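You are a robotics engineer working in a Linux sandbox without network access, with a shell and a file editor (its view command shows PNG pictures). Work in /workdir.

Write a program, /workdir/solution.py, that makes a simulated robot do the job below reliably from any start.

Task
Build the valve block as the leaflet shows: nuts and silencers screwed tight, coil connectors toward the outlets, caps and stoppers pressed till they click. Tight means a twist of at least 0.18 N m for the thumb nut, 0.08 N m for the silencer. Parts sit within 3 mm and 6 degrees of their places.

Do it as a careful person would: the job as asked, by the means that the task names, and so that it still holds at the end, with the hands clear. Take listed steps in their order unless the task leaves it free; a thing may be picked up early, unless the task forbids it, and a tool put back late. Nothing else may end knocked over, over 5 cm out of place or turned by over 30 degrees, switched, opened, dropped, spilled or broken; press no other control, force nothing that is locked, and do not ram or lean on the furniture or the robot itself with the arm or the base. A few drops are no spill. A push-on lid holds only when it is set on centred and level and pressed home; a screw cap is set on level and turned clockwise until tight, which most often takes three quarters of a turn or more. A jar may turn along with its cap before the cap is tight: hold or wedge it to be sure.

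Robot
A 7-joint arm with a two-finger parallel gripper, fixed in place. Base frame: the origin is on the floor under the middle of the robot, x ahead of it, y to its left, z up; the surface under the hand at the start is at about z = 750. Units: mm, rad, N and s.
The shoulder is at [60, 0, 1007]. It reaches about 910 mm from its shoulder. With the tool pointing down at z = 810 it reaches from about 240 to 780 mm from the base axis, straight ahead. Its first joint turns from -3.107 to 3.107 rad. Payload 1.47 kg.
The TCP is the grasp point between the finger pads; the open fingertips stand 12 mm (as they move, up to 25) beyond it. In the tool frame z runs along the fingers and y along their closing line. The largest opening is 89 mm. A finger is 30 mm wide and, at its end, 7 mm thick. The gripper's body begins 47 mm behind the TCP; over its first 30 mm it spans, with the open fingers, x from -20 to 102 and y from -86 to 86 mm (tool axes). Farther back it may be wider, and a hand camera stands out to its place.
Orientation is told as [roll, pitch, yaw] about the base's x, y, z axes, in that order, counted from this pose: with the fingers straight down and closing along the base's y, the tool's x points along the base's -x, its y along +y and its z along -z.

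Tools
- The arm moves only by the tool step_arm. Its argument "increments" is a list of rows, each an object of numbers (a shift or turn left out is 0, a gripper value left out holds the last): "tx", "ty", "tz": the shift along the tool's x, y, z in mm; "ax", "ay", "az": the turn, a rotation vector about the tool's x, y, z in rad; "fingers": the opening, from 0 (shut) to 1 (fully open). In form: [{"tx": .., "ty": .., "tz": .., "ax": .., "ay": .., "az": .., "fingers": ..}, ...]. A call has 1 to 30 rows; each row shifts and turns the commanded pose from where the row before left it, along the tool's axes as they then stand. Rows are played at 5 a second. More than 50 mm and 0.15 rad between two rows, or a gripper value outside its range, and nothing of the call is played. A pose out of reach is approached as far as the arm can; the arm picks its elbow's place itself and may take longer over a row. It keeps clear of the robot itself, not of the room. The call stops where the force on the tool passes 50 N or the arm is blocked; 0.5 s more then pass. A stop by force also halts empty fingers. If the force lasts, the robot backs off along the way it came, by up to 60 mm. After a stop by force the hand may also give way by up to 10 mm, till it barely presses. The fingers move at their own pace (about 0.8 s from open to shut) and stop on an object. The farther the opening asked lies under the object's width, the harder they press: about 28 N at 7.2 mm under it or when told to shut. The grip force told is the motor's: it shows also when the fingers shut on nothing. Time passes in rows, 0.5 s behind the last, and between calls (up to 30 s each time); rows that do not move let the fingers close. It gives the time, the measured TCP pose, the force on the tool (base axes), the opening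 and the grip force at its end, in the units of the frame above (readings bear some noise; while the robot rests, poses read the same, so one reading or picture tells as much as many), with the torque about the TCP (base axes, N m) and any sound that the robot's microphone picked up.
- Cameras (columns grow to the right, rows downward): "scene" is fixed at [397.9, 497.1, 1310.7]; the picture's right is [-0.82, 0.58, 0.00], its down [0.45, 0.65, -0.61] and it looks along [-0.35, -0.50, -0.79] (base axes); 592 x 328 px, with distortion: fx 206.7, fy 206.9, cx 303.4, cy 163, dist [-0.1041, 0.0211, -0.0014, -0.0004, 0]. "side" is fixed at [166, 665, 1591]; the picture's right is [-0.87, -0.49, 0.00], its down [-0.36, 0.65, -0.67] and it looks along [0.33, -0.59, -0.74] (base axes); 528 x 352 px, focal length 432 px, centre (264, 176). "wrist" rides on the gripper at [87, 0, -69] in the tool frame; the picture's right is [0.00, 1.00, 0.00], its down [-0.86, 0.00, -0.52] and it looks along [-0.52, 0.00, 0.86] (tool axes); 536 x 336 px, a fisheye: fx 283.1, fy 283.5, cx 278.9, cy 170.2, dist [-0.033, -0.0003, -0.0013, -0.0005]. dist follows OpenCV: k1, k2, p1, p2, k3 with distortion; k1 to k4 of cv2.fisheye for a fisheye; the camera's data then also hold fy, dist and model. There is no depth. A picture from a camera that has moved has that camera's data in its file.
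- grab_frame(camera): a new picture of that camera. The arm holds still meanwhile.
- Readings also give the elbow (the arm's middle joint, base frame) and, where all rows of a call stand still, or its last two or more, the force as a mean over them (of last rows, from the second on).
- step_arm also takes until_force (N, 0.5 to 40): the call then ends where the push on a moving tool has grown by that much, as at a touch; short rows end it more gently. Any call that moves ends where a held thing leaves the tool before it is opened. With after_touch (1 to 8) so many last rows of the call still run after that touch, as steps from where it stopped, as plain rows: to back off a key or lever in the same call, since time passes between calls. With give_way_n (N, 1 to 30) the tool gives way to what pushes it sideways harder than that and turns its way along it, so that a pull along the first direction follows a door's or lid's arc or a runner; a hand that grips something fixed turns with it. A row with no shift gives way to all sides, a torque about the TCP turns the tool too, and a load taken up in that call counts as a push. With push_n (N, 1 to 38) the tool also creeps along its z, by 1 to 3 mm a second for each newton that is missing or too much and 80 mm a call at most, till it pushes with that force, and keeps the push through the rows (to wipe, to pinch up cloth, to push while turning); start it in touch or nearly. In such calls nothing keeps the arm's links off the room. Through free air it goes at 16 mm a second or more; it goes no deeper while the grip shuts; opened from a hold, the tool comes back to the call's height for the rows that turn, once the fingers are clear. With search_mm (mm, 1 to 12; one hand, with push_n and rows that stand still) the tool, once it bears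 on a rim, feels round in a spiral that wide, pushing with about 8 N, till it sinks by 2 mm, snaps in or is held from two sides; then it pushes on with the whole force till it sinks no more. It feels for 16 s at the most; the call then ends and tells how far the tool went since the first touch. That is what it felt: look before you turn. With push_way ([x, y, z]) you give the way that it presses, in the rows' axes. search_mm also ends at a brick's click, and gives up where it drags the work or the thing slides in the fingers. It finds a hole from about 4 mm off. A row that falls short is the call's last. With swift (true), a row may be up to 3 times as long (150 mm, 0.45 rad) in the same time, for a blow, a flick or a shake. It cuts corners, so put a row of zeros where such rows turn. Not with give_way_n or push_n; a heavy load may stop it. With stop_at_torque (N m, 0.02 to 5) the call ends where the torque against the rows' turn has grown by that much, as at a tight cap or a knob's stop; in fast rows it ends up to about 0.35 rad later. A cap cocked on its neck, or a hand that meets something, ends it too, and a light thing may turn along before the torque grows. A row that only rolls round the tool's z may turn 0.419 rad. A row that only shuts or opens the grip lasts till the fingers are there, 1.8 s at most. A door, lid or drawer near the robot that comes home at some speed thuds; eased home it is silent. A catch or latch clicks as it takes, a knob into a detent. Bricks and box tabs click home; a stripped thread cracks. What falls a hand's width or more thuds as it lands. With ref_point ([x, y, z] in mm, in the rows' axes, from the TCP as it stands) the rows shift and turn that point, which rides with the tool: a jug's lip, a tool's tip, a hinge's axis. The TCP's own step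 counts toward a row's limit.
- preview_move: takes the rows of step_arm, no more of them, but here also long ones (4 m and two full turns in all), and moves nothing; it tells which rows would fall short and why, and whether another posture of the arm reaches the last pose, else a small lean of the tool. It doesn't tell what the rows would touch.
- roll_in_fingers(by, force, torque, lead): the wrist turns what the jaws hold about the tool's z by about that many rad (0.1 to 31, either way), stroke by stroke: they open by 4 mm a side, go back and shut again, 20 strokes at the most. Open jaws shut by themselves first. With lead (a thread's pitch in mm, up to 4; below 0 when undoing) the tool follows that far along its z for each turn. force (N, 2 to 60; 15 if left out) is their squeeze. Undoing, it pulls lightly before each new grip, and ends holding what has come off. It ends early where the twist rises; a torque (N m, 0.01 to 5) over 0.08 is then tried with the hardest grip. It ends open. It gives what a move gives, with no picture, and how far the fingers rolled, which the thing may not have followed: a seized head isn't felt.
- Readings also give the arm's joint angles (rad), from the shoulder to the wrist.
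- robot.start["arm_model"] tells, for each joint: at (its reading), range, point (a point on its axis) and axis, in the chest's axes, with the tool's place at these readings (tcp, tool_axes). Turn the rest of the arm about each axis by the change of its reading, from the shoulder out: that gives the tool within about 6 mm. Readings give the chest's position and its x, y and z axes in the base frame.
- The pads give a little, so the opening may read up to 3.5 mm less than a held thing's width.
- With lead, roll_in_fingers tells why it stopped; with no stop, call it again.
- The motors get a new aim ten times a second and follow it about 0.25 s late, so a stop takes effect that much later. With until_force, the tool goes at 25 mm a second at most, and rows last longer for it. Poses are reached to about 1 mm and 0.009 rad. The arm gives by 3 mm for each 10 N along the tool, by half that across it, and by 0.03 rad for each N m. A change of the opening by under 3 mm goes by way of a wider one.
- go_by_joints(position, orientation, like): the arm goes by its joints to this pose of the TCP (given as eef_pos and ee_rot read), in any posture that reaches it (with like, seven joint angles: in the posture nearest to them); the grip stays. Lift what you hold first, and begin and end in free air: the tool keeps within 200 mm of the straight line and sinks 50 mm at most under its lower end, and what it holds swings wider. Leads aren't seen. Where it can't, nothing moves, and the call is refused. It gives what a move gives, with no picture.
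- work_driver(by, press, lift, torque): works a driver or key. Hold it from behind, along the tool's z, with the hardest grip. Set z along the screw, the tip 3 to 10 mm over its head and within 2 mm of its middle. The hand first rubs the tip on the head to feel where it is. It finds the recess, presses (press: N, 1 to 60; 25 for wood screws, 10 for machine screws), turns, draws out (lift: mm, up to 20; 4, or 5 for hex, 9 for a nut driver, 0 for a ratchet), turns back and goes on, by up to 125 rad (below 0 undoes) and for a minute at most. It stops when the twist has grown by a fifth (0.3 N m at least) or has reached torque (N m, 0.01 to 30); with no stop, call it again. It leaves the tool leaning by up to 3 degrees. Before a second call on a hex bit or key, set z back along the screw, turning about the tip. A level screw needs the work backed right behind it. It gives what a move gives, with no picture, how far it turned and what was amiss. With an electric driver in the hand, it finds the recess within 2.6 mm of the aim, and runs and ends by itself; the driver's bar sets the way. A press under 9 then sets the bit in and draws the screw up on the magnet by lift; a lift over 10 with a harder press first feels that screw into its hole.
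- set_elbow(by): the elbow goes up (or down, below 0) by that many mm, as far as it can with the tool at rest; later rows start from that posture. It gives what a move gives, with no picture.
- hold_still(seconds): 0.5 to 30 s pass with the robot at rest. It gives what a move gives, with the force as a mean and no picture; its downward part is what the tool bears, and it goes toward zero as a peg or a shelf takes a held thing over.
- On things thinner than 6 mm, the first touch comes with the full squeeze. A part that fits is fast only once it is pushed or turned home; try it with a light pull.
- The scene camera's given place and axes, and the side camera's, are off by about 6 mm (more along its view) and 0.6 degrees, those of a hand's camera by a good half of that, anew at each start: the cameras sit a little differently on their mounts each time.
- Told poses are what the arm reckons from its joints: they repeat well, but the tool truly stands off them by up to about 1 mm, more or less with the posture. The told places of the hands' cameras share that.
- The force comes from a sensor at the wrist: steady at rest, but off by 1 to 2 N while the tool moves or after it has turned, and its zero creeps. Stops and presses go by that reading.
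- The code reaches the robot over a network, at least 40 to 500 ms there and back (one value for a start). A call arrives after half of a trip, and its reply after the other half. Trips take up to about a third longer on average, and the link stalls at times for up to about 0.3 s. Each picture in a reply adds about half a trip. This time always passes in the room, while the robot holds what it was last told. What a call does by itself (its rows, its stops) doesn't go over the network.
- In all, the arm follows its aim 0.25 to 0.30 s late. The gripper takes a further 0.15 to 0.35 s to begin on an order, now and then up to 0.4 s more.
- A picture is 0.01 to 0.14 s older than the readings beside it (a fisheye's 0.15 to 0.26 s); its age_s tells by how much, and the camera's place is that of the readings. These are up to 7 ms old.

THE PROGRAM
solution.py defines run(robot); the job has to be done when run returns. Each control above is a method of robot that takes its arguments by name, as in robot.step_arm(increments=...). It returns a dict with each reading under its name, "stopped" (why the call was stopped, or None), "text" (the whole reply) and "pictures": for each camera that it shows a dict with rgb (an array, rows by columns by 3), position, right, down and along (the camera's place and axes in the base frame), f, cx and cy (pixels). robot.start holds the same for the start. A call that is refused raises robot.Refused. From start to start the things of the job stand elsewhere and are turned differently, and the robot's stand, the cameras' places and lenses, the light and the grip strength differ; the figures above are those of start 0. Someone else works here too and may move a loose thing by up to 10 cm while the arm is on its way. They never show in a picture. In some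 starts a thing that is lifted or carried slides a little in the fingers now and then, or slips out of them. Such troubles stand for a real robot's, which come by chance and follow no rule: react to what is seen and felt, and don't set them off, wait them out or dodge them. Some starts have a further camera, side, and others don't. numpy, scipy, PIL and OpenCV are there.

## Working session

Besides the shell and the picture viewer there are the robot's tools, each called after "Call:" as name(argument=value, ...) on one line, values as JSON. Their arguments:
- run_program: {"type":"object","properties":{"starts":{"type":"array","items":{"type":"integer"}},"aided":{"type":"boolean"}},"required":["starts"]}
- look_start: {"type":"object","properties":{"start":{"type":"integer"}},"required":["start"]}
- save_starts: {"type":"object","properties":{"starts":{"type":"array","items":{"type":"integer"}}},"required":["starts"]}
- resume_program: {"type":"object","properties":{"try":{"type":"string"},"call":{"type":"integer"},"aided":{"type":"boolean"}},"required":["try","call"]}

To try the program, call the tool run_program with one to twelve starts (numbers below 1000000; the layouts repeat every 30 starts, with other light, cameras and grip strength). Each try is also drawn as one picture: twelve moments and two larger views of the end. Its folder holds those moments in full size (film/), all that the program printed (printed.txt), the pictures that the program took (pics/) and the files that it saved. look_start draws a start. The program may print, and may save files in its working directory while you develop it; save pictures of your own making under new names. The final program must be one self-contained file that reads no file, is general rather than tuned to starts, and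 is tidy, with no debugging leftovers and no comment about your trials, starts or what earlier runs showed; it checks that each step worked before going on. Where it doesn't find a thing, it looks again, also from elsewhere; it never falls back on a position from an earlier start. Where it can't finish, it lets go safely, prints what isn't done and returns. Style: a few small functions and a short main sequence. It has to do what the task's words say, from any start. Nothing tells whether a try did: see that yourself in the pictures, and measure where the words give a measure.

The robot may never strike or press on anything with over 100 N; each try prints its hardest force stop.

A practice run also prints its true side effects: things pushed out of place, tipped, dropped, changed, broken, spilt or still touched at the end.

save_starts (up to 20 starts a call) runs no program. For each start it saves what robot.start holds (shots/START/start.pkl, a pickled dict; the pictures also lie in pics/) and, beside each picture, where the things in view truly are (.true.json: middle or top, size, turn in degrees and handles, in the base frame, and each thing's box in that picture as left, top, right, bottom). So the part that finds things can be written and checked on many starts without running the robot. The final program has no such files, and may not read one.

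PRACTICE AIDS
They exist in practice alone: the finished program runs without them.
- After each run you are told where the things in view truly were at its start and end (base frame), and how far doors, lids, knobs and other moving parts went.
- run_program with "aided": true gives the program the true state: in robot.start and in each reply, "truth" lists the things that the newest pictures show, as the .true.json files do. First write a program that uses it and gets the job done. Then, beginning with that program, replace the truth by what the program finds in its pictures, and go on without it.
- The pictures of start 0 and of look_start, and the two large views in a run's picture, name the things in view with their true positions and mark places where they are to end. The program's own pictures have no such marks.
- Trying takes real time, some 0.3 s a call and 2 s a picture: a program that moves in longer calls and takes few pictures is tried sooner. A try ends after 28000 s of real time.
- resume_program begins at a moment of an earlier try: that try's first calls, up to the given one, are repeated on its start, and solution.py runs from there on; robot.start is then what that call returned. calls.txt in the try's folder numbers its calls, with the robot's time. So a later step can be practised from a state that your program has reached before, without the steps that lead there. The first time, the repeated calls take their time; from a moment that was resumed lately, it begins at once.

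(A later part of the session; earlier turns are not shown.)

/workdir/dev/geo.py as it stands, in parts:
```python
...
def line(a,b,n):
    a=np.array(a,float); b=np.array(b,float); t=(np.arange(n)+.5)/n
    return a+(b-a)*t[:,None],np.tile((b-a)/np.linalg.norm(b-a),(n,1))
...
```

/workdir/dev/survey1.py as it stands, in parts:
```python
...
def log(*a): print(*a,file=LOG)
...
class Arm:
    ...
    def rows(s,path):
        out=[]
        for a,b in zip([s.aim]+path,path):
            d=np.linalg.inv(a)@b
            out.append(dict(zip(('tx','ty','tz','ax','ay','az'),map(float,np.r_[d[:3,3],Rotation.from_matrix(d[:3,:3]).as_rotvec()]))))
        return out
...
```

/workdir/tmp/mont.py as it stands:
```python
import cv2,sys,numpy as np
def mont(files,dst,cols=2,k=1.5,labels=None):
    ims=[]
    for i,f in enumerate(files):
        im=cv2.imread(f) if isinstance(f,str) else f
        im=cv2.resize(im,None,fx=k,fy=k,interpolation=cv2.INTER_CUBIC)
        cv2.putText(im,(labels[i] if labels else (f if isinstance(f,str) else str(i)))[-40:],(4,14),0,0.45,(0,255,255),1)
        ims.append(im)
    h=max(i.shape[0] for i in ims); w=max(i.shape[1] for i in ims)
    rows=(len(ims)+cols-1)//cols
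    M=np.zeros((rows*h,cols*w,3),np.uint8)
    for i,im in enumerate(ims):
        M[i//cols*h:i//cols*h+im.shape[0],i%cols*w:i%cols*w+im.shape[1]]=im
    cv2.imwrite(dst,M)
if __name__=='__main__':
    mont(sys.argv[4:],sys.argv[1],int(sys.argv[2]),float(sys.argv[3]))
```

View /workdir/tmp/a.png

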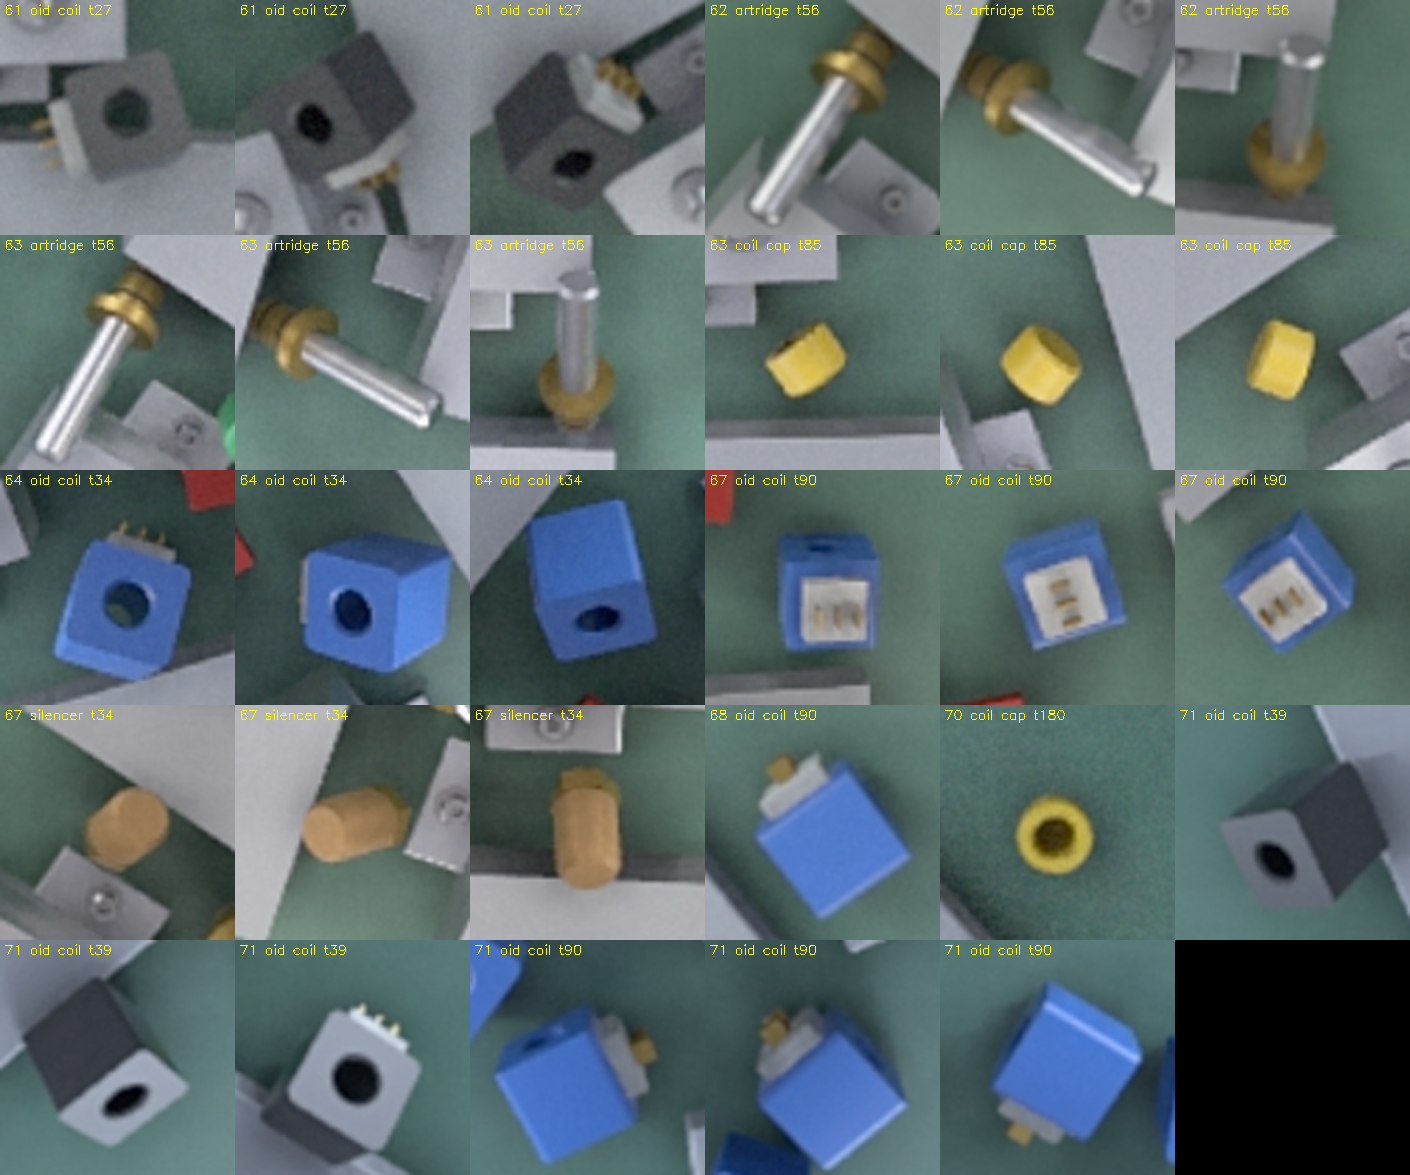

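```bash
cd /workdir; cat > src/a_shapes.py <<'E'
"""Builds the valve block as its leaflet shows, seeing through the wrist camera.

Lengths are mm, angles rad, forces N. A pose is a 4x4 matrix in the base frame.
"""
from collections import namedtuple

import cv2
import numpy as np
from scipy.optimize import least_squares
from scipy.spatial.transform import Rotation

cv2.setNumThreads(1)
RNG = np.random.default_rng(0)
TABLE = 750.0
UP = np.array([0.0, 0.0, 1.0])


class Trouble(Exception):
    """A step did not work out."""


# ---------------------------------------------------------------- geometry

def turn(vector):
    return Rotation.from_rotvec(vector).as_matrix()


def frame(place=(0, 0, 0), axes=np.eye(3)):
    """A pose, or a stack of poses."""
    place = np.asarray(place, float)
    pose = np.zeros(np.broadcast_shapes(place.shape[:-1], axes.shape[:-2]) + (4, 4))
    pose[..., :3, :3], pose[..., :3, 3], pose[..., 3, 3] = axes, place, 1
    return pose


def level(x, y, z, yaw=0.0):
    return frame([x, y, z], turn([0, 0, yaw]))


def raised(pose, height):
    return frame(UP * height) @ pose


def put(pose, points):
    return np.asarray(points) @ pose[..., :3, :3].swapaxes(-1, -2) + pose[..., None, :3, 3]


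def unit(vectors):
    return vectors / (np.linalg.norm(vectors, axis=-1, keepdims=True) + 1e-12)


def apart(a, b):
    return np.linalg.norm(a[..., :3, 3] - b[..., :3, 3], axis=-1)


def yaw_of(pose):
    return np.arctan2(pose[1, 0], pose[0, 0])


def wrap(angle):
    return (angle + np.pi) % (2 * np.pi) - np.pi


def swing(a, b):
    """The shortest turn, as a rotation vector, that takes direction a to b."""
    axis = np.cross(a, b)
    return unit(axis + [1e-9, 0, 0]) * np.arctan2(np.linalg.norm(axis), np.dot(a, b))


def grid(*axes):
    return np.stack(np.meshgrid(*axes, indexing="ij"), -1).astype(float)


def spread(half, step):
    """The middles of cells of about that size between -half and half."""
    count = max(1, round(2 * half / step))
    return (np.arange(count) + 0.5) * 2 * half / count - half


# ---------------------------------------------------------------- solids

MAT, GREY, RED, BLUE, BLACK, YELLOW, GREEN, TAN, BRASS, STEEL, HOLE, WHITE, ANY = range(13)
Solid = namedtuple("Solid", "round pose half paint")


def box(x, y, z, paint=ANY):
    """A box from three ranges; a single number is a size about zero."""
    low, high = np.array([(-r / 2, r / 2) if np.isscalar(r) else r for r in (x, y, z)], float).T
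    return Solid(False, frame((low + high) / 2), abs(high - low) / 2, paint)


def rod(width, z, paint=ANY, at=(0, 0)):
    return Solid(True, frame([*at, np.mean(z)]), np.array([width, width, z[1] - z[0]]) / 2, paint)


def hole(width, z, at=(0, 0), paint=HOLE):
    return rod(width, (z - 0.15, z + 0.15), paint, at)


def moved(solids, pose):
    return [s._replace(pose=pose @ s.pose) for s in solids]


def cast(solids, origins, rays):
    """How far each ray goes till it meets a solid, and that solid's paint."""
    origins, rays = (np.asarray(a, np.float32) for a in np.broadcast_arrays(origins, rays))
    shape, origins, rays = rays.shape[:-1], origins.reshape(-1, 3), rays.reshape(-1, 3)
    depth, paint = np.full(len(rays), 1e4, np.float32), np.full(len(rays), ANY)
    along, square = (origins * rays).sum(1), (origins * origins).sum(1)
    for s in solids:
        middle, axes, half = (np.float32(a) for a in (s.pose[:3, 3], s.pose[:3, :3], s.half))
        miss = square - 2 * (origins @ middle) + middle @ middle - (rays @ middle - along) ** 2
        near = np.flatnonzero(miss < half @ half + 4)
        o, d = axes.T @ (origins[near] - middle).T, axes.T @ rays[near].T + np.float32(1e-7)
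        reach = half[:, None] / abs(d)
        enter, leave = -o / d - reach, -o / d + reach
        if s.round:
            a = d[0] ** 2 + d[1] ** 2
            b = (o[0] * d[0] + o[1] * d[1]) / a
            chord = half[0] ** 2 / a - ((o[0] * d[1] - o[1] * d[0]) / a) ** 2
            chord = np.sign(chord) * np.sqrt(abs(chord))
            enter[:2], leave[:2] = -b - chord, -b + chord
        enter, leave = enter.max(0), leave.min(0)
        hit = (enter < leave) & (leave > 0) & (enter < depth[near])
        depth[near[hit]], paint[near[hit]] = enter[hit], s.paint
    return depth.reshape(shape), paint.reshape(shape)


def ring(radius, step):
    angle = spread(np.pi, min(step / radius, 0.6))
    return np.stack([np.cos(angle), np.sin(angle), 0 * angle], 1)


def skin(s, step):
    """Points on a solid's surface, and their normals scaled by the area each stands for."""
    if s.round:
        radius, half = s.half[0], s.half[2]
        out, heights = ring(radius, step), spread(half, step)
        faces = [(out * radius + UP * z, out * 4 * np.pi * radius * half / len(heights)) for z in heights]
        bands = radius / 2 + spread(radius / 2, step)
        faces += [(ring(r, step) * r + UP * half * side, UP * side * 2 * np.pi * r * radius / len(bands))
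                  for r in bands for side in (-1, 1)]
    else:
        faces = [(grid(*[[side * h] if i == axis else spread(h, step) for i, h in enumerate(s.half)]).reshape(-1, 3),
                  np.eye(3)[axis] * side * 4 * s.half.prod() / s.half[axis]) for axis in range(3) for side in (-1, 1)]
    normals = np.concatenate([np.broadcast_to(n / len(p), p.shape) for p, n in faces])
    return put(s.pose, np.concatenate([p for p, _ in faces])), normals @ s.pose[:3, :3].T


def outline(s, step):
    """Points on a solid's edges (a rod's flanks as seen from x), and the stretch of edge at each."""
    if s.round:
        radius, half = s.half[0], s.half[2]
        out = ring(radius, step)
        lines = [(out * radius + UP * z, np.cross(UP, out) * 2 * np.pi * radius)
                 for z in ((-half, half) if half > 0.5 else (0,))]
        lines += [(grid([0], [y], spread(half, step)).reshape(-1, 3), UP * 2 * half)
                  for y in (-radius, radius) if half > 0.5]
    else:
        lines = [(grid(*[spread(h, step) if i == axis else (-h, h) for i, h in enumerate(s.half)]).reshape(-1, 3),
                  np.eye(3)[axis] * 8 * s.half[axis]) for axis in range(3)]
    tangents = np.concatenate([np.broadcast_to(t / len(p), p.shape) for p, t in lines])
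    return put(s.pose, np.concatenate([p for p, _ in lines])), tangents @ s.pose[:3, :3].T


def gathered(sampler, solids, step):
    return [np.concatenate(column) for column in zip(*[sampler(s, step) for s in solids])]


# ---------------------------------------------------------------- the things of the job
# A fixture's frame lies in its top face, x away from the robot. Its first solid is its body.

BORES = [(20.7, y) for y in (-81, -27, 27, 81)]
STUDS = [(20.7, y) for y in (-123.5, 123.5)]
EXHAUSTS = [(-27.3, y) for y in (-107.7, 107.7)]
TEST_PORTS = [(-27.3, y) for y in (-27, 27)]

BLOCK = ([box(91, 286, (-32, 0), GREY), box(42, 330, (-32, -26), GREY)]
         + [hole(w, 0, at, ANY) for w, places in ((15.4, BORES), (9.6, EXHAUSTS), (7.8, TEST_PORTS)) for at in places]
         + [rod(w, (0.5, top), ANY, at) for at in STUDS for w, top in ((17, 4), (8, 21))]
         + [box((-57, -45), (y - 8, y + 8), (-24, -8)) for _, y in BORES])
RACK = ([box(181, 211, (-24, 0), GREY)]
        + [hole(w, 0, (x, y), ANY) for y in (-78, -26, 26, 78) for x, w in ((58, 16), (0, 10.6 if y > 0 else 8.2))])
TRAY = [box(200, 210, (-16, 0), GREY)]
REST = [box(58, 204, (-16, -12))] + [box(58, (y - 6, y + 6), (-16, 0)) for y in (-97, 97)]
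LEAFLET = [box((0, 303), 421, (-120, 0))]
GROUND = [box((280, 1000), 2000, (TABLE - 10, TABLE), MAT)]


def hand_solids(opening):
    """The gripper, its camera and the wrist in the tool frame, the two fingertips first."""
    tip, y = fingertip(opening), opening / 2
    links = [((-18, 0), 7), ((-38, -18), 11), ((-55, -38), 20), ((-72, -55), 35)]
    return ([box(30, (side * y, side * (y + thick)), np.add(z, tip)) for z, thick in links for side in (-1, 1)]
            + [box(40, 2 * min(86, y + 55), (-80, -47)), box(80, 130, (-160, -80)), box((-62, 0), 70, (-130, -85)),
               box((20, 107), 34, (-100, -66)), rod(100, (-300, -160))])


def fingertip(opening):
    """How far the fingertips stand beyond the TCP."""
    return np.interp(opening, [0, 13, 27, 40, 53, 70, 89], [24.7, 25, 24.8, 23.8, 22, 18.5, 12])
E
cat > src/b_see.py <<'E'


# ---------------------------------------------------------------- pictures

def pick(image, x, y, outside=0):
    """The image's values at those columns and rows."""
    x, y = np.atleast_2d(np.float32(x), np.float32(y))
    return cv2.remap(image, x, y, cv2.INTER_LINEAR, borderValue=outside)


def blur(image, sigma):
    return cv2.GaussianBlur(image, (0, 0), sigma)


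class Picture:
    """A wrist picture. Its camera's pose is the tool's pose times the mount."""
    mount = frame([86.8, 0, -70], turn([-0.4255, -0.4263, 1.529]))

    def __init__(self, shot, tool, opening):
        self.rgb, self.tool, self.opening = shot["rgb"], tool, opening
        self.focal, self.middle = np.array([shot["f"], shot["fy"]]), np.array([shot["cx"], shot["cy"]])
        self.lens = np.r_[shot["dist"][3::-1], 1]
        self.light = None

    @property
    def camera(self):
        return self.tool @ Picture.mount

    def project(self, points):
        camera = self.camera
        q = (points - camera[:3, 3]) @ camera[:3, :3]
        side = np.hypot(q[..., 0], q[..., 1]) + 1e-9
        angle = np.minimum(np.arctan2(side, q[..., 2]), 1.5)
        return q[..., :2] * (angle * np.polyval(self.lens, angle ** 2) / side)[..., None] * self.focal + self.middle

    def covers(self, pixels, margin=3):
        size = np.array(self.rgb.shape[1::-1])
        inside = ((pixels > margin) & (pixels < size - 1 - margin)).all(-1)
        return inside & (np.linalg.norm(pixels - self.middle, axis=-1) < 272 - margin)

    def look(self, points, solids):
        """Colours along the rays to those points, and the depth and paint of what is known there."""
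        eye, pixels = self.camera[:3, 3], self.project(points)
        fingers = moved(hand_solids(self.opening)[:9], self.tool)
        depth, paint = cast(solids + fingers, eye, unit(points - eye))
        depth[~self.covers(pixels)] = 0
        colours = pick(np.float32(self.rgb), pixels[..., 0], pixels[..., 1])
        return colours, depth, paint

    def sees(self, points, depth, slack=2):
        return depth > np.linalg.norm(points - self.camera[:3, 3], axis=-1) - slack


def tones(colours):
    """Log red over green, log blue over green, and log brightness."""
    red, green, blue = np.moveaxis(np.log(colours + 4), -1, 0)
    return np.stack([red - green, blue - green, (red + green + blue) / 3], -1)


# ---------------------------------------------------------------- finding the fixtures

CELL = 4
PLAN = grid(np.arange(280, 960, CELL), np.arange(-800, 800, CELL), [0])[:, :, 0]


def plan_tones(pictures, z):
    """The table seen from above: for each cell at that height, the median tone over the pictures."""
    points, layers = PLAN + UP * z, []
    for picture in pictures:
        colours, depth, _ = picture.look(points, [])
        layers.append(np.where(picture.sees(points, depth)[..., None], tones(colours), np.nan))
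    layers = np.sort(layers, 0)
    middle = np.isfinite(layers).sum(0, keepdims=True) // 2
    return np.take_along_axis(layers, middle, 0)[0]


def find_rectangle(mask, size, z, taken=()):
    """The pose at which a rectangle of that size stands out best in a plan mask, and by how much."""
    best = (-np.inf, None)
    for yaw in np.arange(-0.48, 0.5, 0.04):
        span = spread(max(size) / 2 + 40, CELL)
        local = abs(grid(span, span) @ turn([0, 0, yaw])[:2, :2]) - np.array(size) / 2
        inner, rim = (local.max(-1) < 0) * 1.0, (abs(local.max(-1) - 10) < 10) * 1.0
        match = cv2.filter2D(np.float32(mask), -1, np.float32(inner / inner.sum() - rim / rim.sum()))
        for other in taken:
            match[np.linalg.norm(PLAN[..., :2] - other[:2, 3], axis=-1) < 150] = -1
        cell = np.unravel_index(match.argmax(), match.shape)
        best = max(best, (match[cell], level(*PLAN[cell][:2] - CELL / 2 * (1 - len(span) % 2), z, yaw)), key=lambda b: b[0])
    return best[::-1]


def find_edges(picture, points, tangents, reach):
    """The strongest edge across each model edge: its pixel, its normal and a weight."""
    pixels = picture.project(points)
    along = unit(picture.project(points + 0.1 * unit(tangents)) - pixels)
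    normal, steps = along[:, ::-1] * [1, -1], np.arange(-reach - 1, reach + 1.1, 0.5)
    image, across = blur(np.float32(picture.rgb), 0.7), pixels[:, None] + normal[:, None] * steps[:, None]
    profile = sum(pick(image, *np.moveaxis(across + k * along[:, None], -1, 0)) for k in (-1, 0, 1)) / 3
    slope, steps = np.linalg.norm(profile[:, 2:] - profile[:, :-2], axis=2), steps[1:-1]
    peak = (slope * np.exp(-0.5 * (steps / reach) ** 2))[:, 1:-1].argmax(1) + 1
    a, b, c = (slope[np.arange(len(peak)), peak + k] for k in (-1, 0, 1))
    offset = steps[peak] + 0.5 * np.clip(0.5 * (a - c) / np.minimum(a - 2 * b + c, -1e-6), -1, 1)
    return pixels + normal * offset[:, None], normal, np.minimum(b / 15, 1) * (b > 4)


def fit_edges(pictures, solids, pose, free, reaches=(8, 5, 3, 2), calibrate=False):
    """Moves a pose along its free axes till the edges of its face z = 0 meet those in the pictures.

    With calibrate, the camera's mount is fitted too. Also returns the share of edges that were met.
    """
    points, tangents = gathered(outline, solids, 5)
    points, tangents = points[abs(points[:, 2]) < 0.1], tangents[abs(points[:, 2]) < 0.1]
    mount, values = Picture.mount, np.zeros(len(free) + 6 * calibrate)

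    def shifted(values):
        step = np.zeros(6)
        step[free] = values[:len(free)]
        if calibrate:
            Picture.mount = mount @ frame(values[-6:-3], turn(values[-3:] / 200))
        return pose @ frame(step[:3], turn(step[3:] / 200))

    def misses(values, found):
        placed = put(shifted(values), points)
        return np.concatenate([((p.project(placed[seen]) - pixels) * normal).sum(1) * weight
                               for p, seen, pixels, normal, weight in found] + [0.3 * values / 10])

    for reach in reaches:
        now, found = shifted(values), []
        placed = put(now, points)
        for picture in pictures:
            seen = picture.sees(placed, picture.look(placed[None], moved(solids, now))[1][0])
            if seen.any():
                found.append((picture, seen, *find_edges(picture, placed[seen], tangents[seen] @ now[:3, :3].T, reach)))
        values = least_squares(misses, values, args=(found,), loss="cauchy", f_scale=reach / 4, ftol=1e-4).x
    weights = np.concatenate([f[-1] for f in found] + [0 * values])
    met = np.mean(abs(misses(values, found)) < weights)
    return shifted(values), met
E
cat > dev/lib.py <<'E'
import glob,pickle,time,sys,os,json
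os.environ['OMP_NUM_THREADS']='1'; os.environ['OPENBLAS_NUM_THREADS']='1'
sys.path+=['/workdir/tmp']
for f in sorted(glob.glob('/workdir/src/[a-y]_*.py')): exec(compile(open(f).read(),f,'exec'))
from mont import mont
np.set_printoptions(precision=2,suppress=True,linewidth=170)
MOUNT0=Picture.mount.copy()
def load(run):
    Picture.mount=MOUNT0.copy()
    L=pickle.load(open(run+'/log.pkl','rb')); V=[]
    for r in L:
        T=frame(r['read']['eef_pos'],Rotation.from_euler('xyz',r['read']['ee_rot']).as_matrix()@np.diag([-1.,1,-1]))
        v=Picture(r['pictures']['wrist'],T,r['read']['grip_width']); v.truth=r.get('truth',[]); V.append(v)
    return V
def draw(v,solids,k=2,col=(0,255,255),im=None,step=3):
    if im is None: im=cv2.resize((255*(v.rgb[...,::-1]/255.)**0.75).astype(np.uint8),None,fx=k,fy=k,interpolation=cv2.INTER_CUBIC)
    X,_=gathered(outline,solids,step); X=X[:30000]; d=cast(solids,v.camera[:3,3],unit(X-v.camera[:3,3]))[0]; X=X[v.sees(X,d,1)]
    for p in ((v.project(X)+.5)*k-.5).round().astype(int):
        if 0<=p[0]<im.shape[1] and 0<=p[1]<im.shape[0]: im[p[1],p[0]]=col
    return im
E
cat > tmp/f1.py <<'E'
exec(open('dev/lib.py').read())
ims=[]
for s in range(60,72):
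    V=load(f'runs/012_start{s}')[:12]
    for z,vs in ((782,V[:1]),(770,V)):
        t=plan_tones(vs,z); mat=np.nanmedian(t[10:130,100:300],(0,1)); d=t-mat
        if len(vs)>1: ims.append(np.clip(np.nan_to_num(d[::-1,::-1])*[1,1,.5]*160+100,0,255).astype(np.uint8)[...,::-1].copy())
    print(s,mat)
mont(ims,'tmp/a.png',3,1.1)
E
time python3 tmp/f1.py
```

```text
60 [-0.27 -0.07  4.64]
61 [-0.31 -0.09  4.59]
62 [-0.28 -0.14  4.49]
63 [-0.29 -0.07  4.7 ]
64 [-0.35 -0.07  4.56]
65 [-0.25 -0.12  4.33]
66 [-0.34 -0.09  4.33]
67 [-0.27 -0.12  4.46]
68 [-0.32 -0.08  4.59]
69 [-0.33 -0.1   4.56]
70 [-0.36 -0.03  4.49]
71 [-0.38 -0.    4.47]
real	0m5.137s
user	0m4.553s
sys	0m0.301s
```

View /workdir/tmp/a.png

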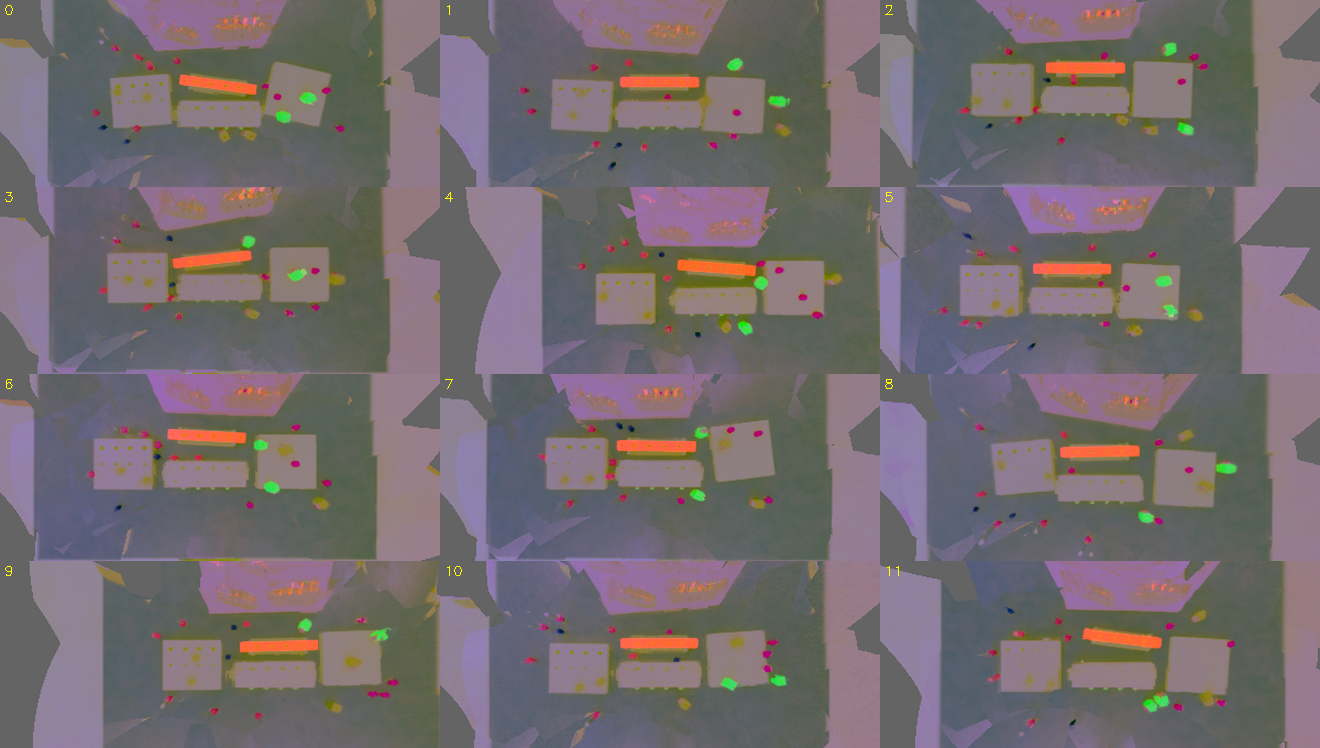

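```bash
cd /workdir; cat > tmp/f2.py <<'E'
exec(open('dev/lib.py').read())
PLATE=[box(34,280,(-6,0),RED)]+[hole(w,0,(0,y),ANY) for w,P in ((13,BORES),(8.6,STUDS)) for _,y in P]
def redder(vs,z):
    t=plan_tones(vs,z)[...,0]; return t-np.nanpercentile(t[10:130,100:300],30)
out={}
for s in range(60,72):
    t0=time.process_time()
    V=load(f'runs/012_start{s}')[:12]
    r=redder(V[:1],782); B0,q0=find_rectangle((r>0.17)&(r<0.8),(91,286),782)
    r=redder(V,774); g=(r>0.17)&(r<0.8)
    B,qb=find_rectangle(g,(91,286),782)
    B1,m=fit_edges(V,BLOCK,B,[0,1,5],(12,8,5))
    B2,m2=fit_edges(V,BLOCK,B1,[0,1,5],(8,5,3,2),True)
    c=np.linalg.inv(MOUNT0)@Picture.mount
    print(s,'first',B0[:2,3],round(q0,2),'B',B[:2,3],round(qb,2),B2[:3,3],round(yaw_of(B2),3),round(m,2),round(m2,2),'cal',c[:3,3],Rotation.from_matrix(c[:3,:3]).as_rotvec()*1000)
    side=(PLAN-B2[:3,3])@B2[:3,1]; res=[B2]; txt=''
    for nm,S,mask,size,z in (('rack',RACK,g&(side>140),(181,211),773),('tray',TRAY,g&(side<-140),(200,210),766),('plate',PLATE,r>0.8,(34,280),772)):
        P,q=find_rectangle(mask,size,z); P2,m=fit_edges(V,S,P,[0,1,2,5]); res.append(P2)
        txt+=f' {nm} {P2[:3,3].round(1)} {yaw_of(P2):.3f} d{apart(P,P2):.0f} q{q:.2f} m{m:.2f}'
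    P=res[-1].copy(); P[2,3]=766; P2,m=fit_edges(V,REST[1:],P,[0,1,2,5],(3,2,2)); res.append(P2); txt+=f' rest {(np.linalg.inv(P)@P2)[:3,3].round(1)} m{m:.2f}'
    r=redder(V,754); ahead=(PLAN-B2[:3,3])@B2[:3,0]
    P,q=find_rectangle((r>0.17)&(ahead>150),(40,421),754); P=P@frame([-20,0,0],turn([0,-1.05,0])); 
    P2,m=fit_edges(V,LEAFLET,P,[0,1,2,3,4,5],(12,8,5,3,2)); res.append(P2)
    txt+=f' leaf {P2[:3,3].round(1)} {Rotation.from_matrix(P2[:3,:3]).as_euler("xyz")} d{apart(P,P2):.0f} q{q:.2f} m{m:.2f}'
    print(txt,round(time.process_time()-t0,1)); out[s]=(res,Picture.mount)
pickle.dump(out,open('tmp/fix.pkl','wb'))
E
time python3 tmp/f2.py
```

```text
60 first [546.  -2.] 0.82 B [542.   2.] 0.74 [544.37   0.04 782.  ] 0.001 0.5 0.92 cal [-1.56  0.43 -3.85] [-1.73  3.12 -1.63]
 rack [589.8 286.  774.2] 0.073 d3 q0.84 m0.93 tray [ 615.9 -289.1  765.9] -0.227 d11 q0.77 m0.89 plate [650.3   5.3 772.2] -0.134 d1 q0.94 m0.95 rest [-0.5 -2.8  0.8] m0.38 leaf [793.6  35.3 752.6] [ 0.   -1.07  0.06] d4 q0.45 m0.92 3.5
61 first [546.   6.] 0.76 B [542.  10.] 0.65 [545.07  -0.34 782.  ] -0.001 0.43 0.93 cal [ 2.81 -1.19 -2.65] [-1.82  3.38 -1.55]
 rack [574.8 281.9 774.2] -0.052 d3 q0.89 m0.96 tray [ 576.6 -278.1  766.1] -0.048 d8 q0.78 m0.94 plate [660.1  -0.3 772.3] -0.000 d3 q0.92 m0.96 rest [-1.  -3.   0.6] m0.34 leaf [784.8  64.2 753.6] [ 0.   -1.06 -0.07] d17 q0.48 m0.98 3.5
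62 first [598.  50.] 0.79 B [594.  62.] 0.71 [595.08  50.2  782.  ] -0.001 0.45 0.95 cal [ 0.78 -2.29  4.01] [-6.14  1.64 -5.64]
 rack [630.1 350.4 774.4] -0.001 d3 q0.77 m0.96 tray [ 632.3 -231.9  765.7] -0.032 d6 q0.86 m0.98 plate [710.1  50.1 772.2] -0.000 d0 q0.88 m0.94 rest [-1.  -2.9  0.4] m0.35 leaf [ 757.  -809.6  750.9] [-0.   -0.02  0.04] d16 q0.50 m0.46 2.8
63 first [590.   6.] 0.85 B [594.   2.] 0.74 [594.12  -0.53 782.  ] -0.001 0.32 0.92 cal [ 6.43 -1.73 -5.68] [-3.98 -5.34  5.05]
 rack [629.5 299.2 774. ] -0.002 d4 q0.86 m0.96 tray [ 638.7 -300.3  766.3] -0.000 d14 q0.80 m0.97 plate [695.7  26.6 772. ] 0.104 d4 q0.94 m0.95 rest [-0.4 -2.7  0.4] m0.37 leaf [847.9   9.9 752.8] [-0.   -1.06  0.18] d12 q0.46 m0.98 2.6
64 first [ 546. -198.] 0.85 B [ 546. -202.] 0.81 [ 545.03 -199.31  782.  ] 0.001 0.66 0.9 cal [-2.7  -2.3  -2.42] [-5.54  4.01  3.71]
 rack [551.2 123.5 774.7] -0.001 d4 q0.93 m0.95 tray [ 589.9 -499.3  765.9] -0.000 d9 q0.81 m0.92 plate [ 663.9 -207.5  772.5] -0.077 d3 q0.94 m0.88 rest [-0.9  0.2  3.4] m0.28 leaf [ 750.5 -149.   753.8] [ 0.   -1.07  0.  ] d21 q0.49 m0.97 2.3
65 first [546.  98.] 0.86 B [546. 106.] 0.76 [544.89 100.25 782.  ] 0.0 0.36 0.94 cal [-1.46  1.44 -3.37] [-0.15  0.97 -6.71]
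 rack [579.8 400.2 774.6] -0.000 d5 q0.78 m0.94 tray [ 577.3 -187.   766.3] -0.039 d5 q0.82 m0.95 plate [659.9 100.3 772.5] -0.000 d3 q0.92 m0.96 rest [-1.   3.   0.3] m0.34 leaf [ 572.9 -695.1  670.4] [ 0.43  0.23 -0.49] d156 q0.52 m0.46 2.2
66 first [594.  46.] 0.81 B [594.  58.] 0.74 [594.31  49.97 782.  ] -0.002 0.55 0.9 cal [-1.89  2.25 -1.05] [ 4.89  1.24 -1.55]
 rack [629.5 349.3 773.9] -0.001 d2 q0.76 m0.92 tray [ 639.  -249.8  766.2] -0.001 d8 q0.83 m0.90 plate [732.1  46.6 772.4] -0.049 d2 q0.93 m0.94 rest [-0.8 -2.5  1.6] m0.36 leaf [ 731.3 -728.   579.6] [ 0.93 -0.01  0.02] d189 q0.67 m0.30 2.6
67 first [598.  -2.] 0.83 B [594.  -6.] 0.72 [595.85  -1.23 782.  ] -0.002 0.68 0.95 cal [-0.47 -1.69  2.63] [-6.26  3.23 -3.47]
 rack [631.3 299.  774.6] -0.002 d2 q0.79 m0.95 tray [ 679.6 -304.6  766.6] 0.130 d7 q0.86 m0.91 plate [695.2  10.5 772.5] -0.011 d1 q0.89 m0.96 rest [-0.5 -2.9  0.6] m0.34 leaf [804.6  99.3 753.7] [ 0.   -1.08  0.03] d4 q0.49 m0.97 2.3
68 first [546.  -2.] 0.79 B [542. -14.] 0.73 [544.79  -0.07 782.  ] -0.003 0.38 0.93 cal [3.76 2.22 3.29] [ 6.13 -3.73 -1.82]
 rack [619.4 273.8 774.6] 0.085 d3 q0.80 m0.98 tray [ 579.8 -314.6  766. ] -0.056 d5 q0.84 m0.97 plate [675.3  -0.9 772.3] 0.019 d2 q0.91 m0.96 rest [-0.6 -3.   0.6] m0.35 leaf [797.    8.  753.7] [ 0.   -1.07 -0.17] d17 q0.49 m0.97 2.1
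69 first [ 546. -190.] 0.83 B [ 546. -194.] 0.78 [ 545.25 -199.4   782.  ] 0.0 0.49 0.95 cal [-2.54 -0.64 -5.25] [-2.37  3.92 -0.55]
 rack [580.  100.6 774.2] 0.001 d1 q0.95 m0.95 tray [ 605.1 -463.9  766.3] 0.038 d6 q0.82 m0.50 plate [ 649.8 -216.7  772.2] 0.028 d3 q0.91 m0.96 rest [-1.  -2.9  0.6] m0.36 leaf [ 781.5 -170.3  753.1] [-0.   -1.07  0.04] d23 q0.49 m0.97 2.3
70 first [546.   2.] 0.88 B [542.  -2.] 0.81 [545.28   0.16 782.  ] -0.001 0.41 0.93 cal [ 0.16 -0.14 -9.16] [1.84 5.65 3.56]
 rack [567.9 296.  774.5] -0.023 d4 q0.93 m0.94 tray [ 601.2 -290.8  766.3] 0.067 d13 q0.82 m0.87 plate [660.5   0.2 772.5] -0.001 d3 q0.90 m0.96 rest [-0.7 -3.2  0.7] m0.37 leaf [792.5 -21.4 752.5] [ 0.   -1.08  0.09] d20 q0.47 m0.93 2.4
71 first [542. -46.] 0.88 B [542. -58.] 0.8 [545.05 -49.37 782.  ] 0.0 0.23 0.91 cal [ 0.2  -1.98  0.59] [ 6.88  6.56 -0.54]
 rack [579.9 250.3 774.2] 0.000 d3 q0.81 m0.92 tray [ 578.6 -361.8  766.3] -0.067 d4 q0.77 m0.95 plate [676.8 -81.4 772.4] -0.128 d3 q0.93 m0.93 rest [-1.  -2.8  0.9] m0.31 leaf [709.3 817.7 762.1] [ 0.11 -0.13 -0.15] d35 q0.55 m0.48 2.0
real	0m31.413s
user	0m31.102s
sys	0m0.292s
```

```bash
cd /workdir; cat > tmp/f3.py <<'E'
exec(open('dev/lib.py').read())
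PLATE=[box(34,280,(-6,0),RED)]+[hole(w,0,(0,y),ANY) for w,P in ((13,BORES),(8.6,STUDS)) for _,y in P]
out=pickle.load(open('tmp/fix.pkl','rb')); ims=[]
for s,i,b in ((69,2,(100,0,436,210)),(60,6,(150,20,486,230)),(61,8,(100,100,436,310)),(61,3,(100,100,436,310))):
    V=load(f'runs/012_start{s}'); (B,R,T,P,Re,Lf),Picture.mount=out[s]
    S=moved(BLOCK,B)+moved(RACK,R)+moved(TRAY,T)+moved(PLATE,P)+moved(REST,raised(P,-6))+moved(LEAFLET,Lf)
    k=2.2; ims.append(draw(V[i],S,k,step=2)[int(b[1]*k):int(b[3]*k),int(b[0]*k):int(b[2]*k)])
mont(ims,'tmp/a.png',2,1)
E
time python3 tmp/f3.py
```

```text
real	0m0.658s
user	0m0.564s
sys	0m0.077s
```

View /workdir/tmp/a.png

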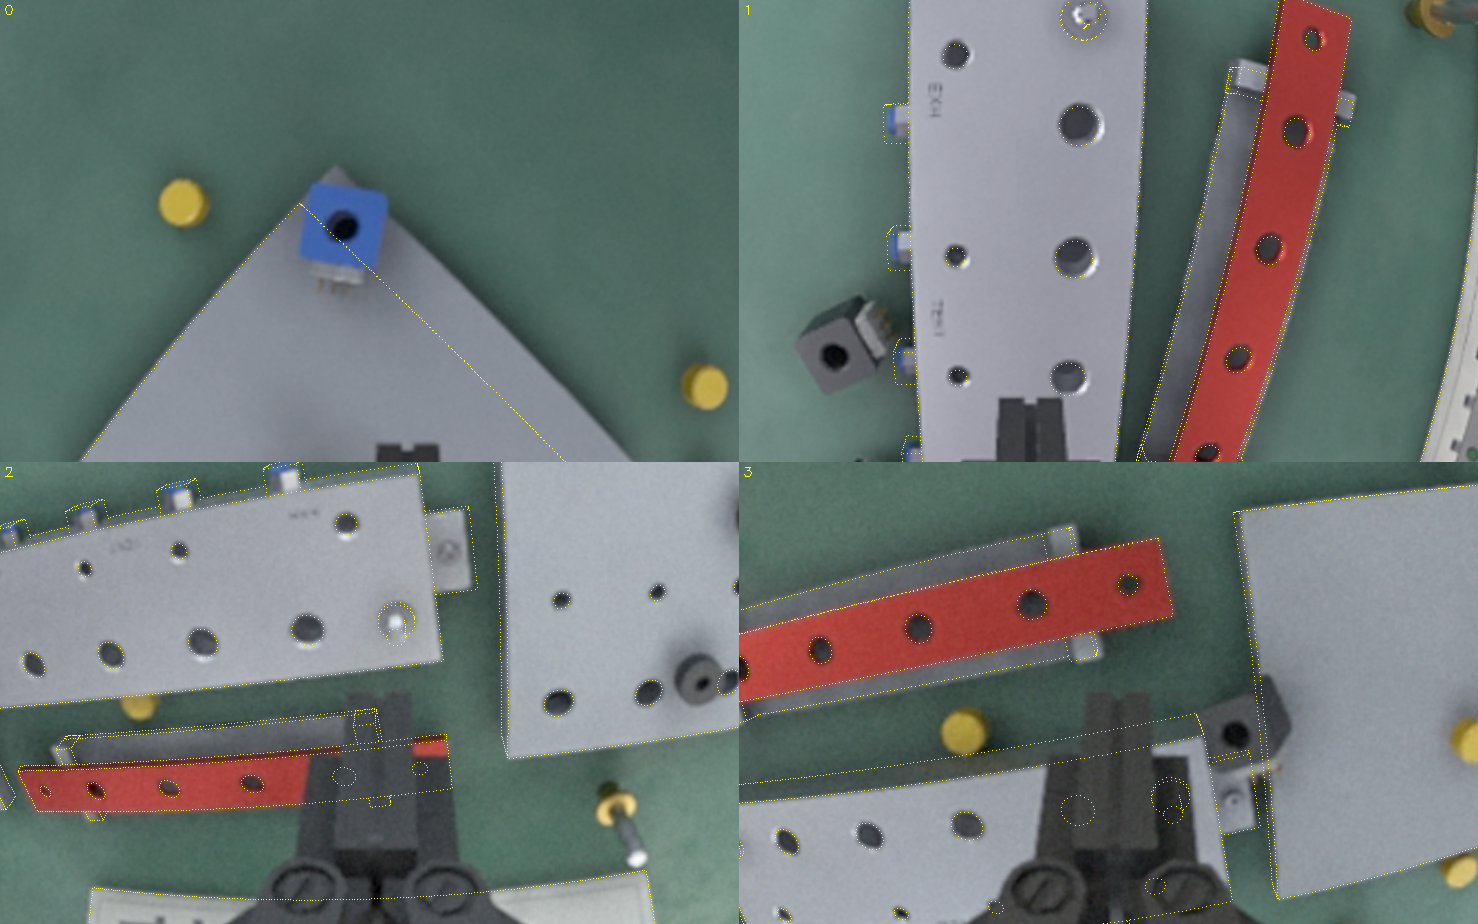

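```bash
cd /workdir; python3 - <<'E'
s=open('src/a_shapes.py').read()
s=s.replace("REST = [box(58, 204, (-16, -12))] + [box(58, (y - 6, y + 6), (-16, 0)) for y in (-97, 97)]","REST = [box(58, 204, (-22, -18))] + [box(54, (y - 6, y + 6), (-22, -6)) for y in (-100, 100)]")
s=s.replace("for w, top in ((17, 4), (8, 21))","for w, top in ((14, 4), (8, 21))")
open('src/a_shapes.py','w').write(s)
E
cat > tmp/k1.py <<'E'
exec(open('dev/lib.py').read())
PLATE=[box(34,280,(-6,0),RED)]
def coil(p): return [box(30,30,30,p),box((-21,-15),22,20,WHITE),box((-27,-21),14,6,ANY),hole(13,15),hole(13,-15)]
K={'valve cartridge':[rod(12,(-12,34),STEEL),rod(24,(-16,-12),BRASS),rod(14,(-34,-16),BRASS)],
'thumb nut':[rod(27.4,(-3,8),BLACK),rod(16,(-8,-3),BLACK),hole(8,8)],'silencer':[rod(18,(-5,18.5),TAN),rod(19.6,(-12.5,-5),BRASS),rod(9.5,(-18.5,-12.5),BRASS)],
'test port stopper':[rod(16,(-5,17),GREEN),rod(8,(-17,-5),GREEN)],'coil cap':[rod(21,(-7,7),YELLOW)]}
out=pickle.load(open('tmp/fix.pkl','rb')); D={}
for s in range(60,72):
    V=load(f'runs/012_start{s}')[:12]; (B,R,T,P,Re,Lf),Picture.mount=out[s]
    S=GROUND+moved(BLOCK,B)+moved(RACK,R)+moved(TRAY,T)+moved(PLATE,P)+moved(REST,P)
    parts=[]
    for t in V[0].truth:
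        if t['tilt']>1 or 'plate' in t['name']: continue
        T_=level(*t['centre'],np.radians(t['yaw']-90))
        if t['name']=='solenoid coil':
            T_=T_@frame([6,0,0]); c=np.median([tones(v.look(T_[None,None,:3,3]+[10,0,0],[])[0])[0,0,1] for v in V if v.covers(v.project(T_[:3,3]))]); parts.append((T_,coil(BLUE if c>0.3 else BLACK)))
        else: parts.append((T_,K[t['name']]))
    for T_,k in parts: S=S+moved(k,T_)
    loc={}
    for v in V:
        cam=v.camera
        for T_,k in parts:
            c=T_[:3,3]
            if not v.covers(v.project(c),25): continue
            d=c-cam[:3,3]; A=turn(swing(cam[:3,2],unit(d)))@cam[:3,:3]; st=np.linalg.norm(d)/283
            X=c+grid(np.arange(-40,40)*st,np.arange(-40,40)*st,[0])[:,:,0]@A.T
            col,dep,pa=v.look(X,S); pa[dep==0]=ANY; t=tones(blur(col,0.6))
            for m in range(12):
                e=cv2.erode((pa==m).astype(np.uint8),np.ones((3,3) if m>1 else (9,9),np.uint8))>0
                if e.any(): loc.setdefault(m,[]).append(t[e][::(1 if m>2 else 7)])
    loc={m:np.concatenate(x) for m,x in loc.items()}; g=np.median(loc[GREY],0); print(s,'grey',g,'mat',np.median(loc[MAT],0)-g)
    for m,x in loc.items(): D.setdefault(m,[]).append(x-g)
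D={m:np.concatenate(x) for m,x in D.items()}; pickle.dump(D,open('tmp/col.pkl','wb'))
names='MAT GREY RED BLUE BLACK YELLOW GREEN TAN BRASS STEEL HOLE WHITE'.split()
for m in sorted(D): print(f'{names[m]:7}',len(D[m]),*np.percentile(D[m],[3,15,50,85,97],axis=0).T)
E
time python3 tmp/k1.py
```

```text
60 grey [-0.03  0.09  4.86] mat [-0.3  -0.18 -0.44]
61 grey [-0.05  0.05  4.92] mat [-0.3  -0.17 -0.53]
62 grey [-0.04  0.02  4.83] mat [-0.32 -0.18 -0.54]
63 grey [-0.03  0.08  4.94] mat [-0.3  -0.18 -0.41]
64 grey [-0.05  0.1   4.92] mat [-0.34 -0.19 -0.65]
65 grey [0.03 0.06 4.7 ] mat [-0.31 -0.2  -0.49]
66 grey [-0.06  0.09  4.65] mat [-0.33 -0.19 -0.51]
67 grey [-0.    0.04  4.78] mat [-0.32 -0.18 -0.51]
68 grey [-0.06  0.09  4.93] mat [-0.3  -0.18 -0.48]
69 grey [-0.05  0.08  4.9 ] mat [-0.31 -0.18 -0.51]
70 grey [-0.08  0.13  4.86] mat [-0.32 -0.18 -0.57]
71 grey [-0.1   0.15  4.86] mat [-0.34 -0.18 -0.58]
MAT     351247 [-0.38 -0.36 -0.32 -0.26 -0.02] [-0.21 -0.2  -0.18 -0.16 -0.1 ] [-0.98 -0.74 -0.51 -0.29 -0.02]
GREY    135395 [-0.02 -0.01  0.    0.01  0.02] [-0.03 -0.01  0.    0.01  0.02] [-0.37 -0.13  0.    0.12  0.29]
RED     12413 [0.78 1.1  1.24 1.34 1.4 ] [-0.21 -0.17 -0.14 -0.11 -0.06] [-1.48 -1.1  -0.83 -0.5  -0.32]
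BLUE    39747 [-0.86 -0.58 -0.35 -0.    0.04] [-0.21 -0.12  0.45  0.62  0.83] [-1.91 -1.08 -0.51 -0.24 -0.02]
BLACK   105174 [-0.59 -0.3  -0.01  0.02  0.06] [-0.25 -0.16 -0.02  0.04  0.62] [-2.14 -1.25 -0.79 -0.33 -0.05]
YELLOW  59312 [0.14 0.18 0.21 0.22 0.24] [-1.56 -1.32 -1.14 -0.92 -0.69] [-1.1  -0.65 -0.17 -0.03  0.07]
GREEN   9153 [-1.07 -0.98 -0.79 -0.64 -0.46] [-0.65 -0.61 -0.54 -0.46 -0.35] [-1.27 -1.04 -0.55 -0.32 -0.12]
TAN     13347 [0.17 0.24 0.29 0.32 0.33] [-0.62 -0.56 -0.5  -0.44 -0.37] [-1.13 -0.83 -0.48 -0.21 -0.04]
BRASS   21631 [-0.22 -0.05  0.19  0.24  0.26] [-0.98 -0.79 -0.69 -0.57 -0.42] [-1.68 -1.32 -0.64 -0.29  0.21]
STEEL   36660 [-0.38 -0.23 -0.03  0.05  0.19] [-0.56 -0.32 -0.12 -0.02  0.  ] [-1.   -0.85 -0.58  0.12  0.52]
HOLE    9303 [-0.52 -0.46 -0.01  0.02  0.04] [-0.05 -0.02  0.02  0.58  0.62] [-2.23 -1.01 -0.6  -0.27 -0.07]
WHITE   8707 [-0.81 -0.61 -0.46  0.01  0.03] [-0.03 -0.    0.58  0.63  0.7 ] [-1.89 -1.21 -0.7  -0.33 -0.21]
real	0m7.144s
user	0m6.810s
sys	0m0.164s
```

```bash
cd /workdir; sed -i "s/t\['yaw'\]-90/t['yaw']+90/" tmp/k1.py; python3 tmp/k1.py | tail -12 | grep -E "BLUE|BLACK|HOLE|WHITE|MAT"; python3 - <<'E'
import pickle,numpy as np,cv2
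D=pickle.load(open('/workdir/tmp/col.pkl','rb'))
names='MAT GREY RED BLUE BLACK YELLOW GREEN TAN BRASS STEEL HOLE WHITE'.split()
ims=[]
for m in (0,3,4,5,6,7,8,9,10,11):
    x=D[m]; H=np.histogram2d(-x[:,1],x[:,0],bins=(130,100),range=((-1,1.6),(-1.3,0.7)))[0]; im=cv2.resize((255*(H/H.max())**0.4).astype(np.uint8),None,fx=2,fy=2)
    im=cv2.cvtColor(im,8)
    for u in (-1,-.5,0,.5): cv2.line(im,(int((u+1.3)*100),0),(int((u+1.3)*100),260),(0,70,0) if u else (0,0,130),1)
    for v in (-1.5,-1,-.5,0,.5): cv2.line(im,(0,int((1-v)*100)),(200,int((1-v)*100)),(0,70,0) if v else (0,0,130),1)
    cv2.putText(im,names[m],(3,14),0,.5,(0,255,255)); ims.append(im)
cv2.imwrite('/workdir/tmp/a.png',np.vstack([np.hstack(ims[:5]),np.hstack(ims[5:])]))
E
```

```text
MAT     351167 [-0.38 -0.35 -0.32 -0.26 -0.02] [-0.21 -0.2  -0.18 -0.16 -0.11] [-0.98 -0.74 -0.51 -0.29 -0.02]
BLUE    64954 [-0.81 -0.68 -0.5  -0.39 -0.24] [0.39 0.51 0.59 0.63 0.66] [-1.45 -0.95 -0.48 -0.31 -0.19]
BLACK   73686 [-0.27 -0.07  0.    0.02  0.04] [-0.1  -0.04 -0.    0.02  0.04] [-1.81 -1.3  -0.96 -0.72 -0.5 ]
HOLE    9526 [-1.06 -0.86 -0.24  0.    0.06] [-0.15 -0.03  0.13  0.87  1.05] [-3.02 -2.71 -2.15 -1.58 -1.11]
WHITE   11638 [-0.08 -0.02  0.01  0.02  0.04] [-0.11 -0.08 -0.06 -0.02  0.07] [-0.82 -0.46 -0.16  0.02  0.15]
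```

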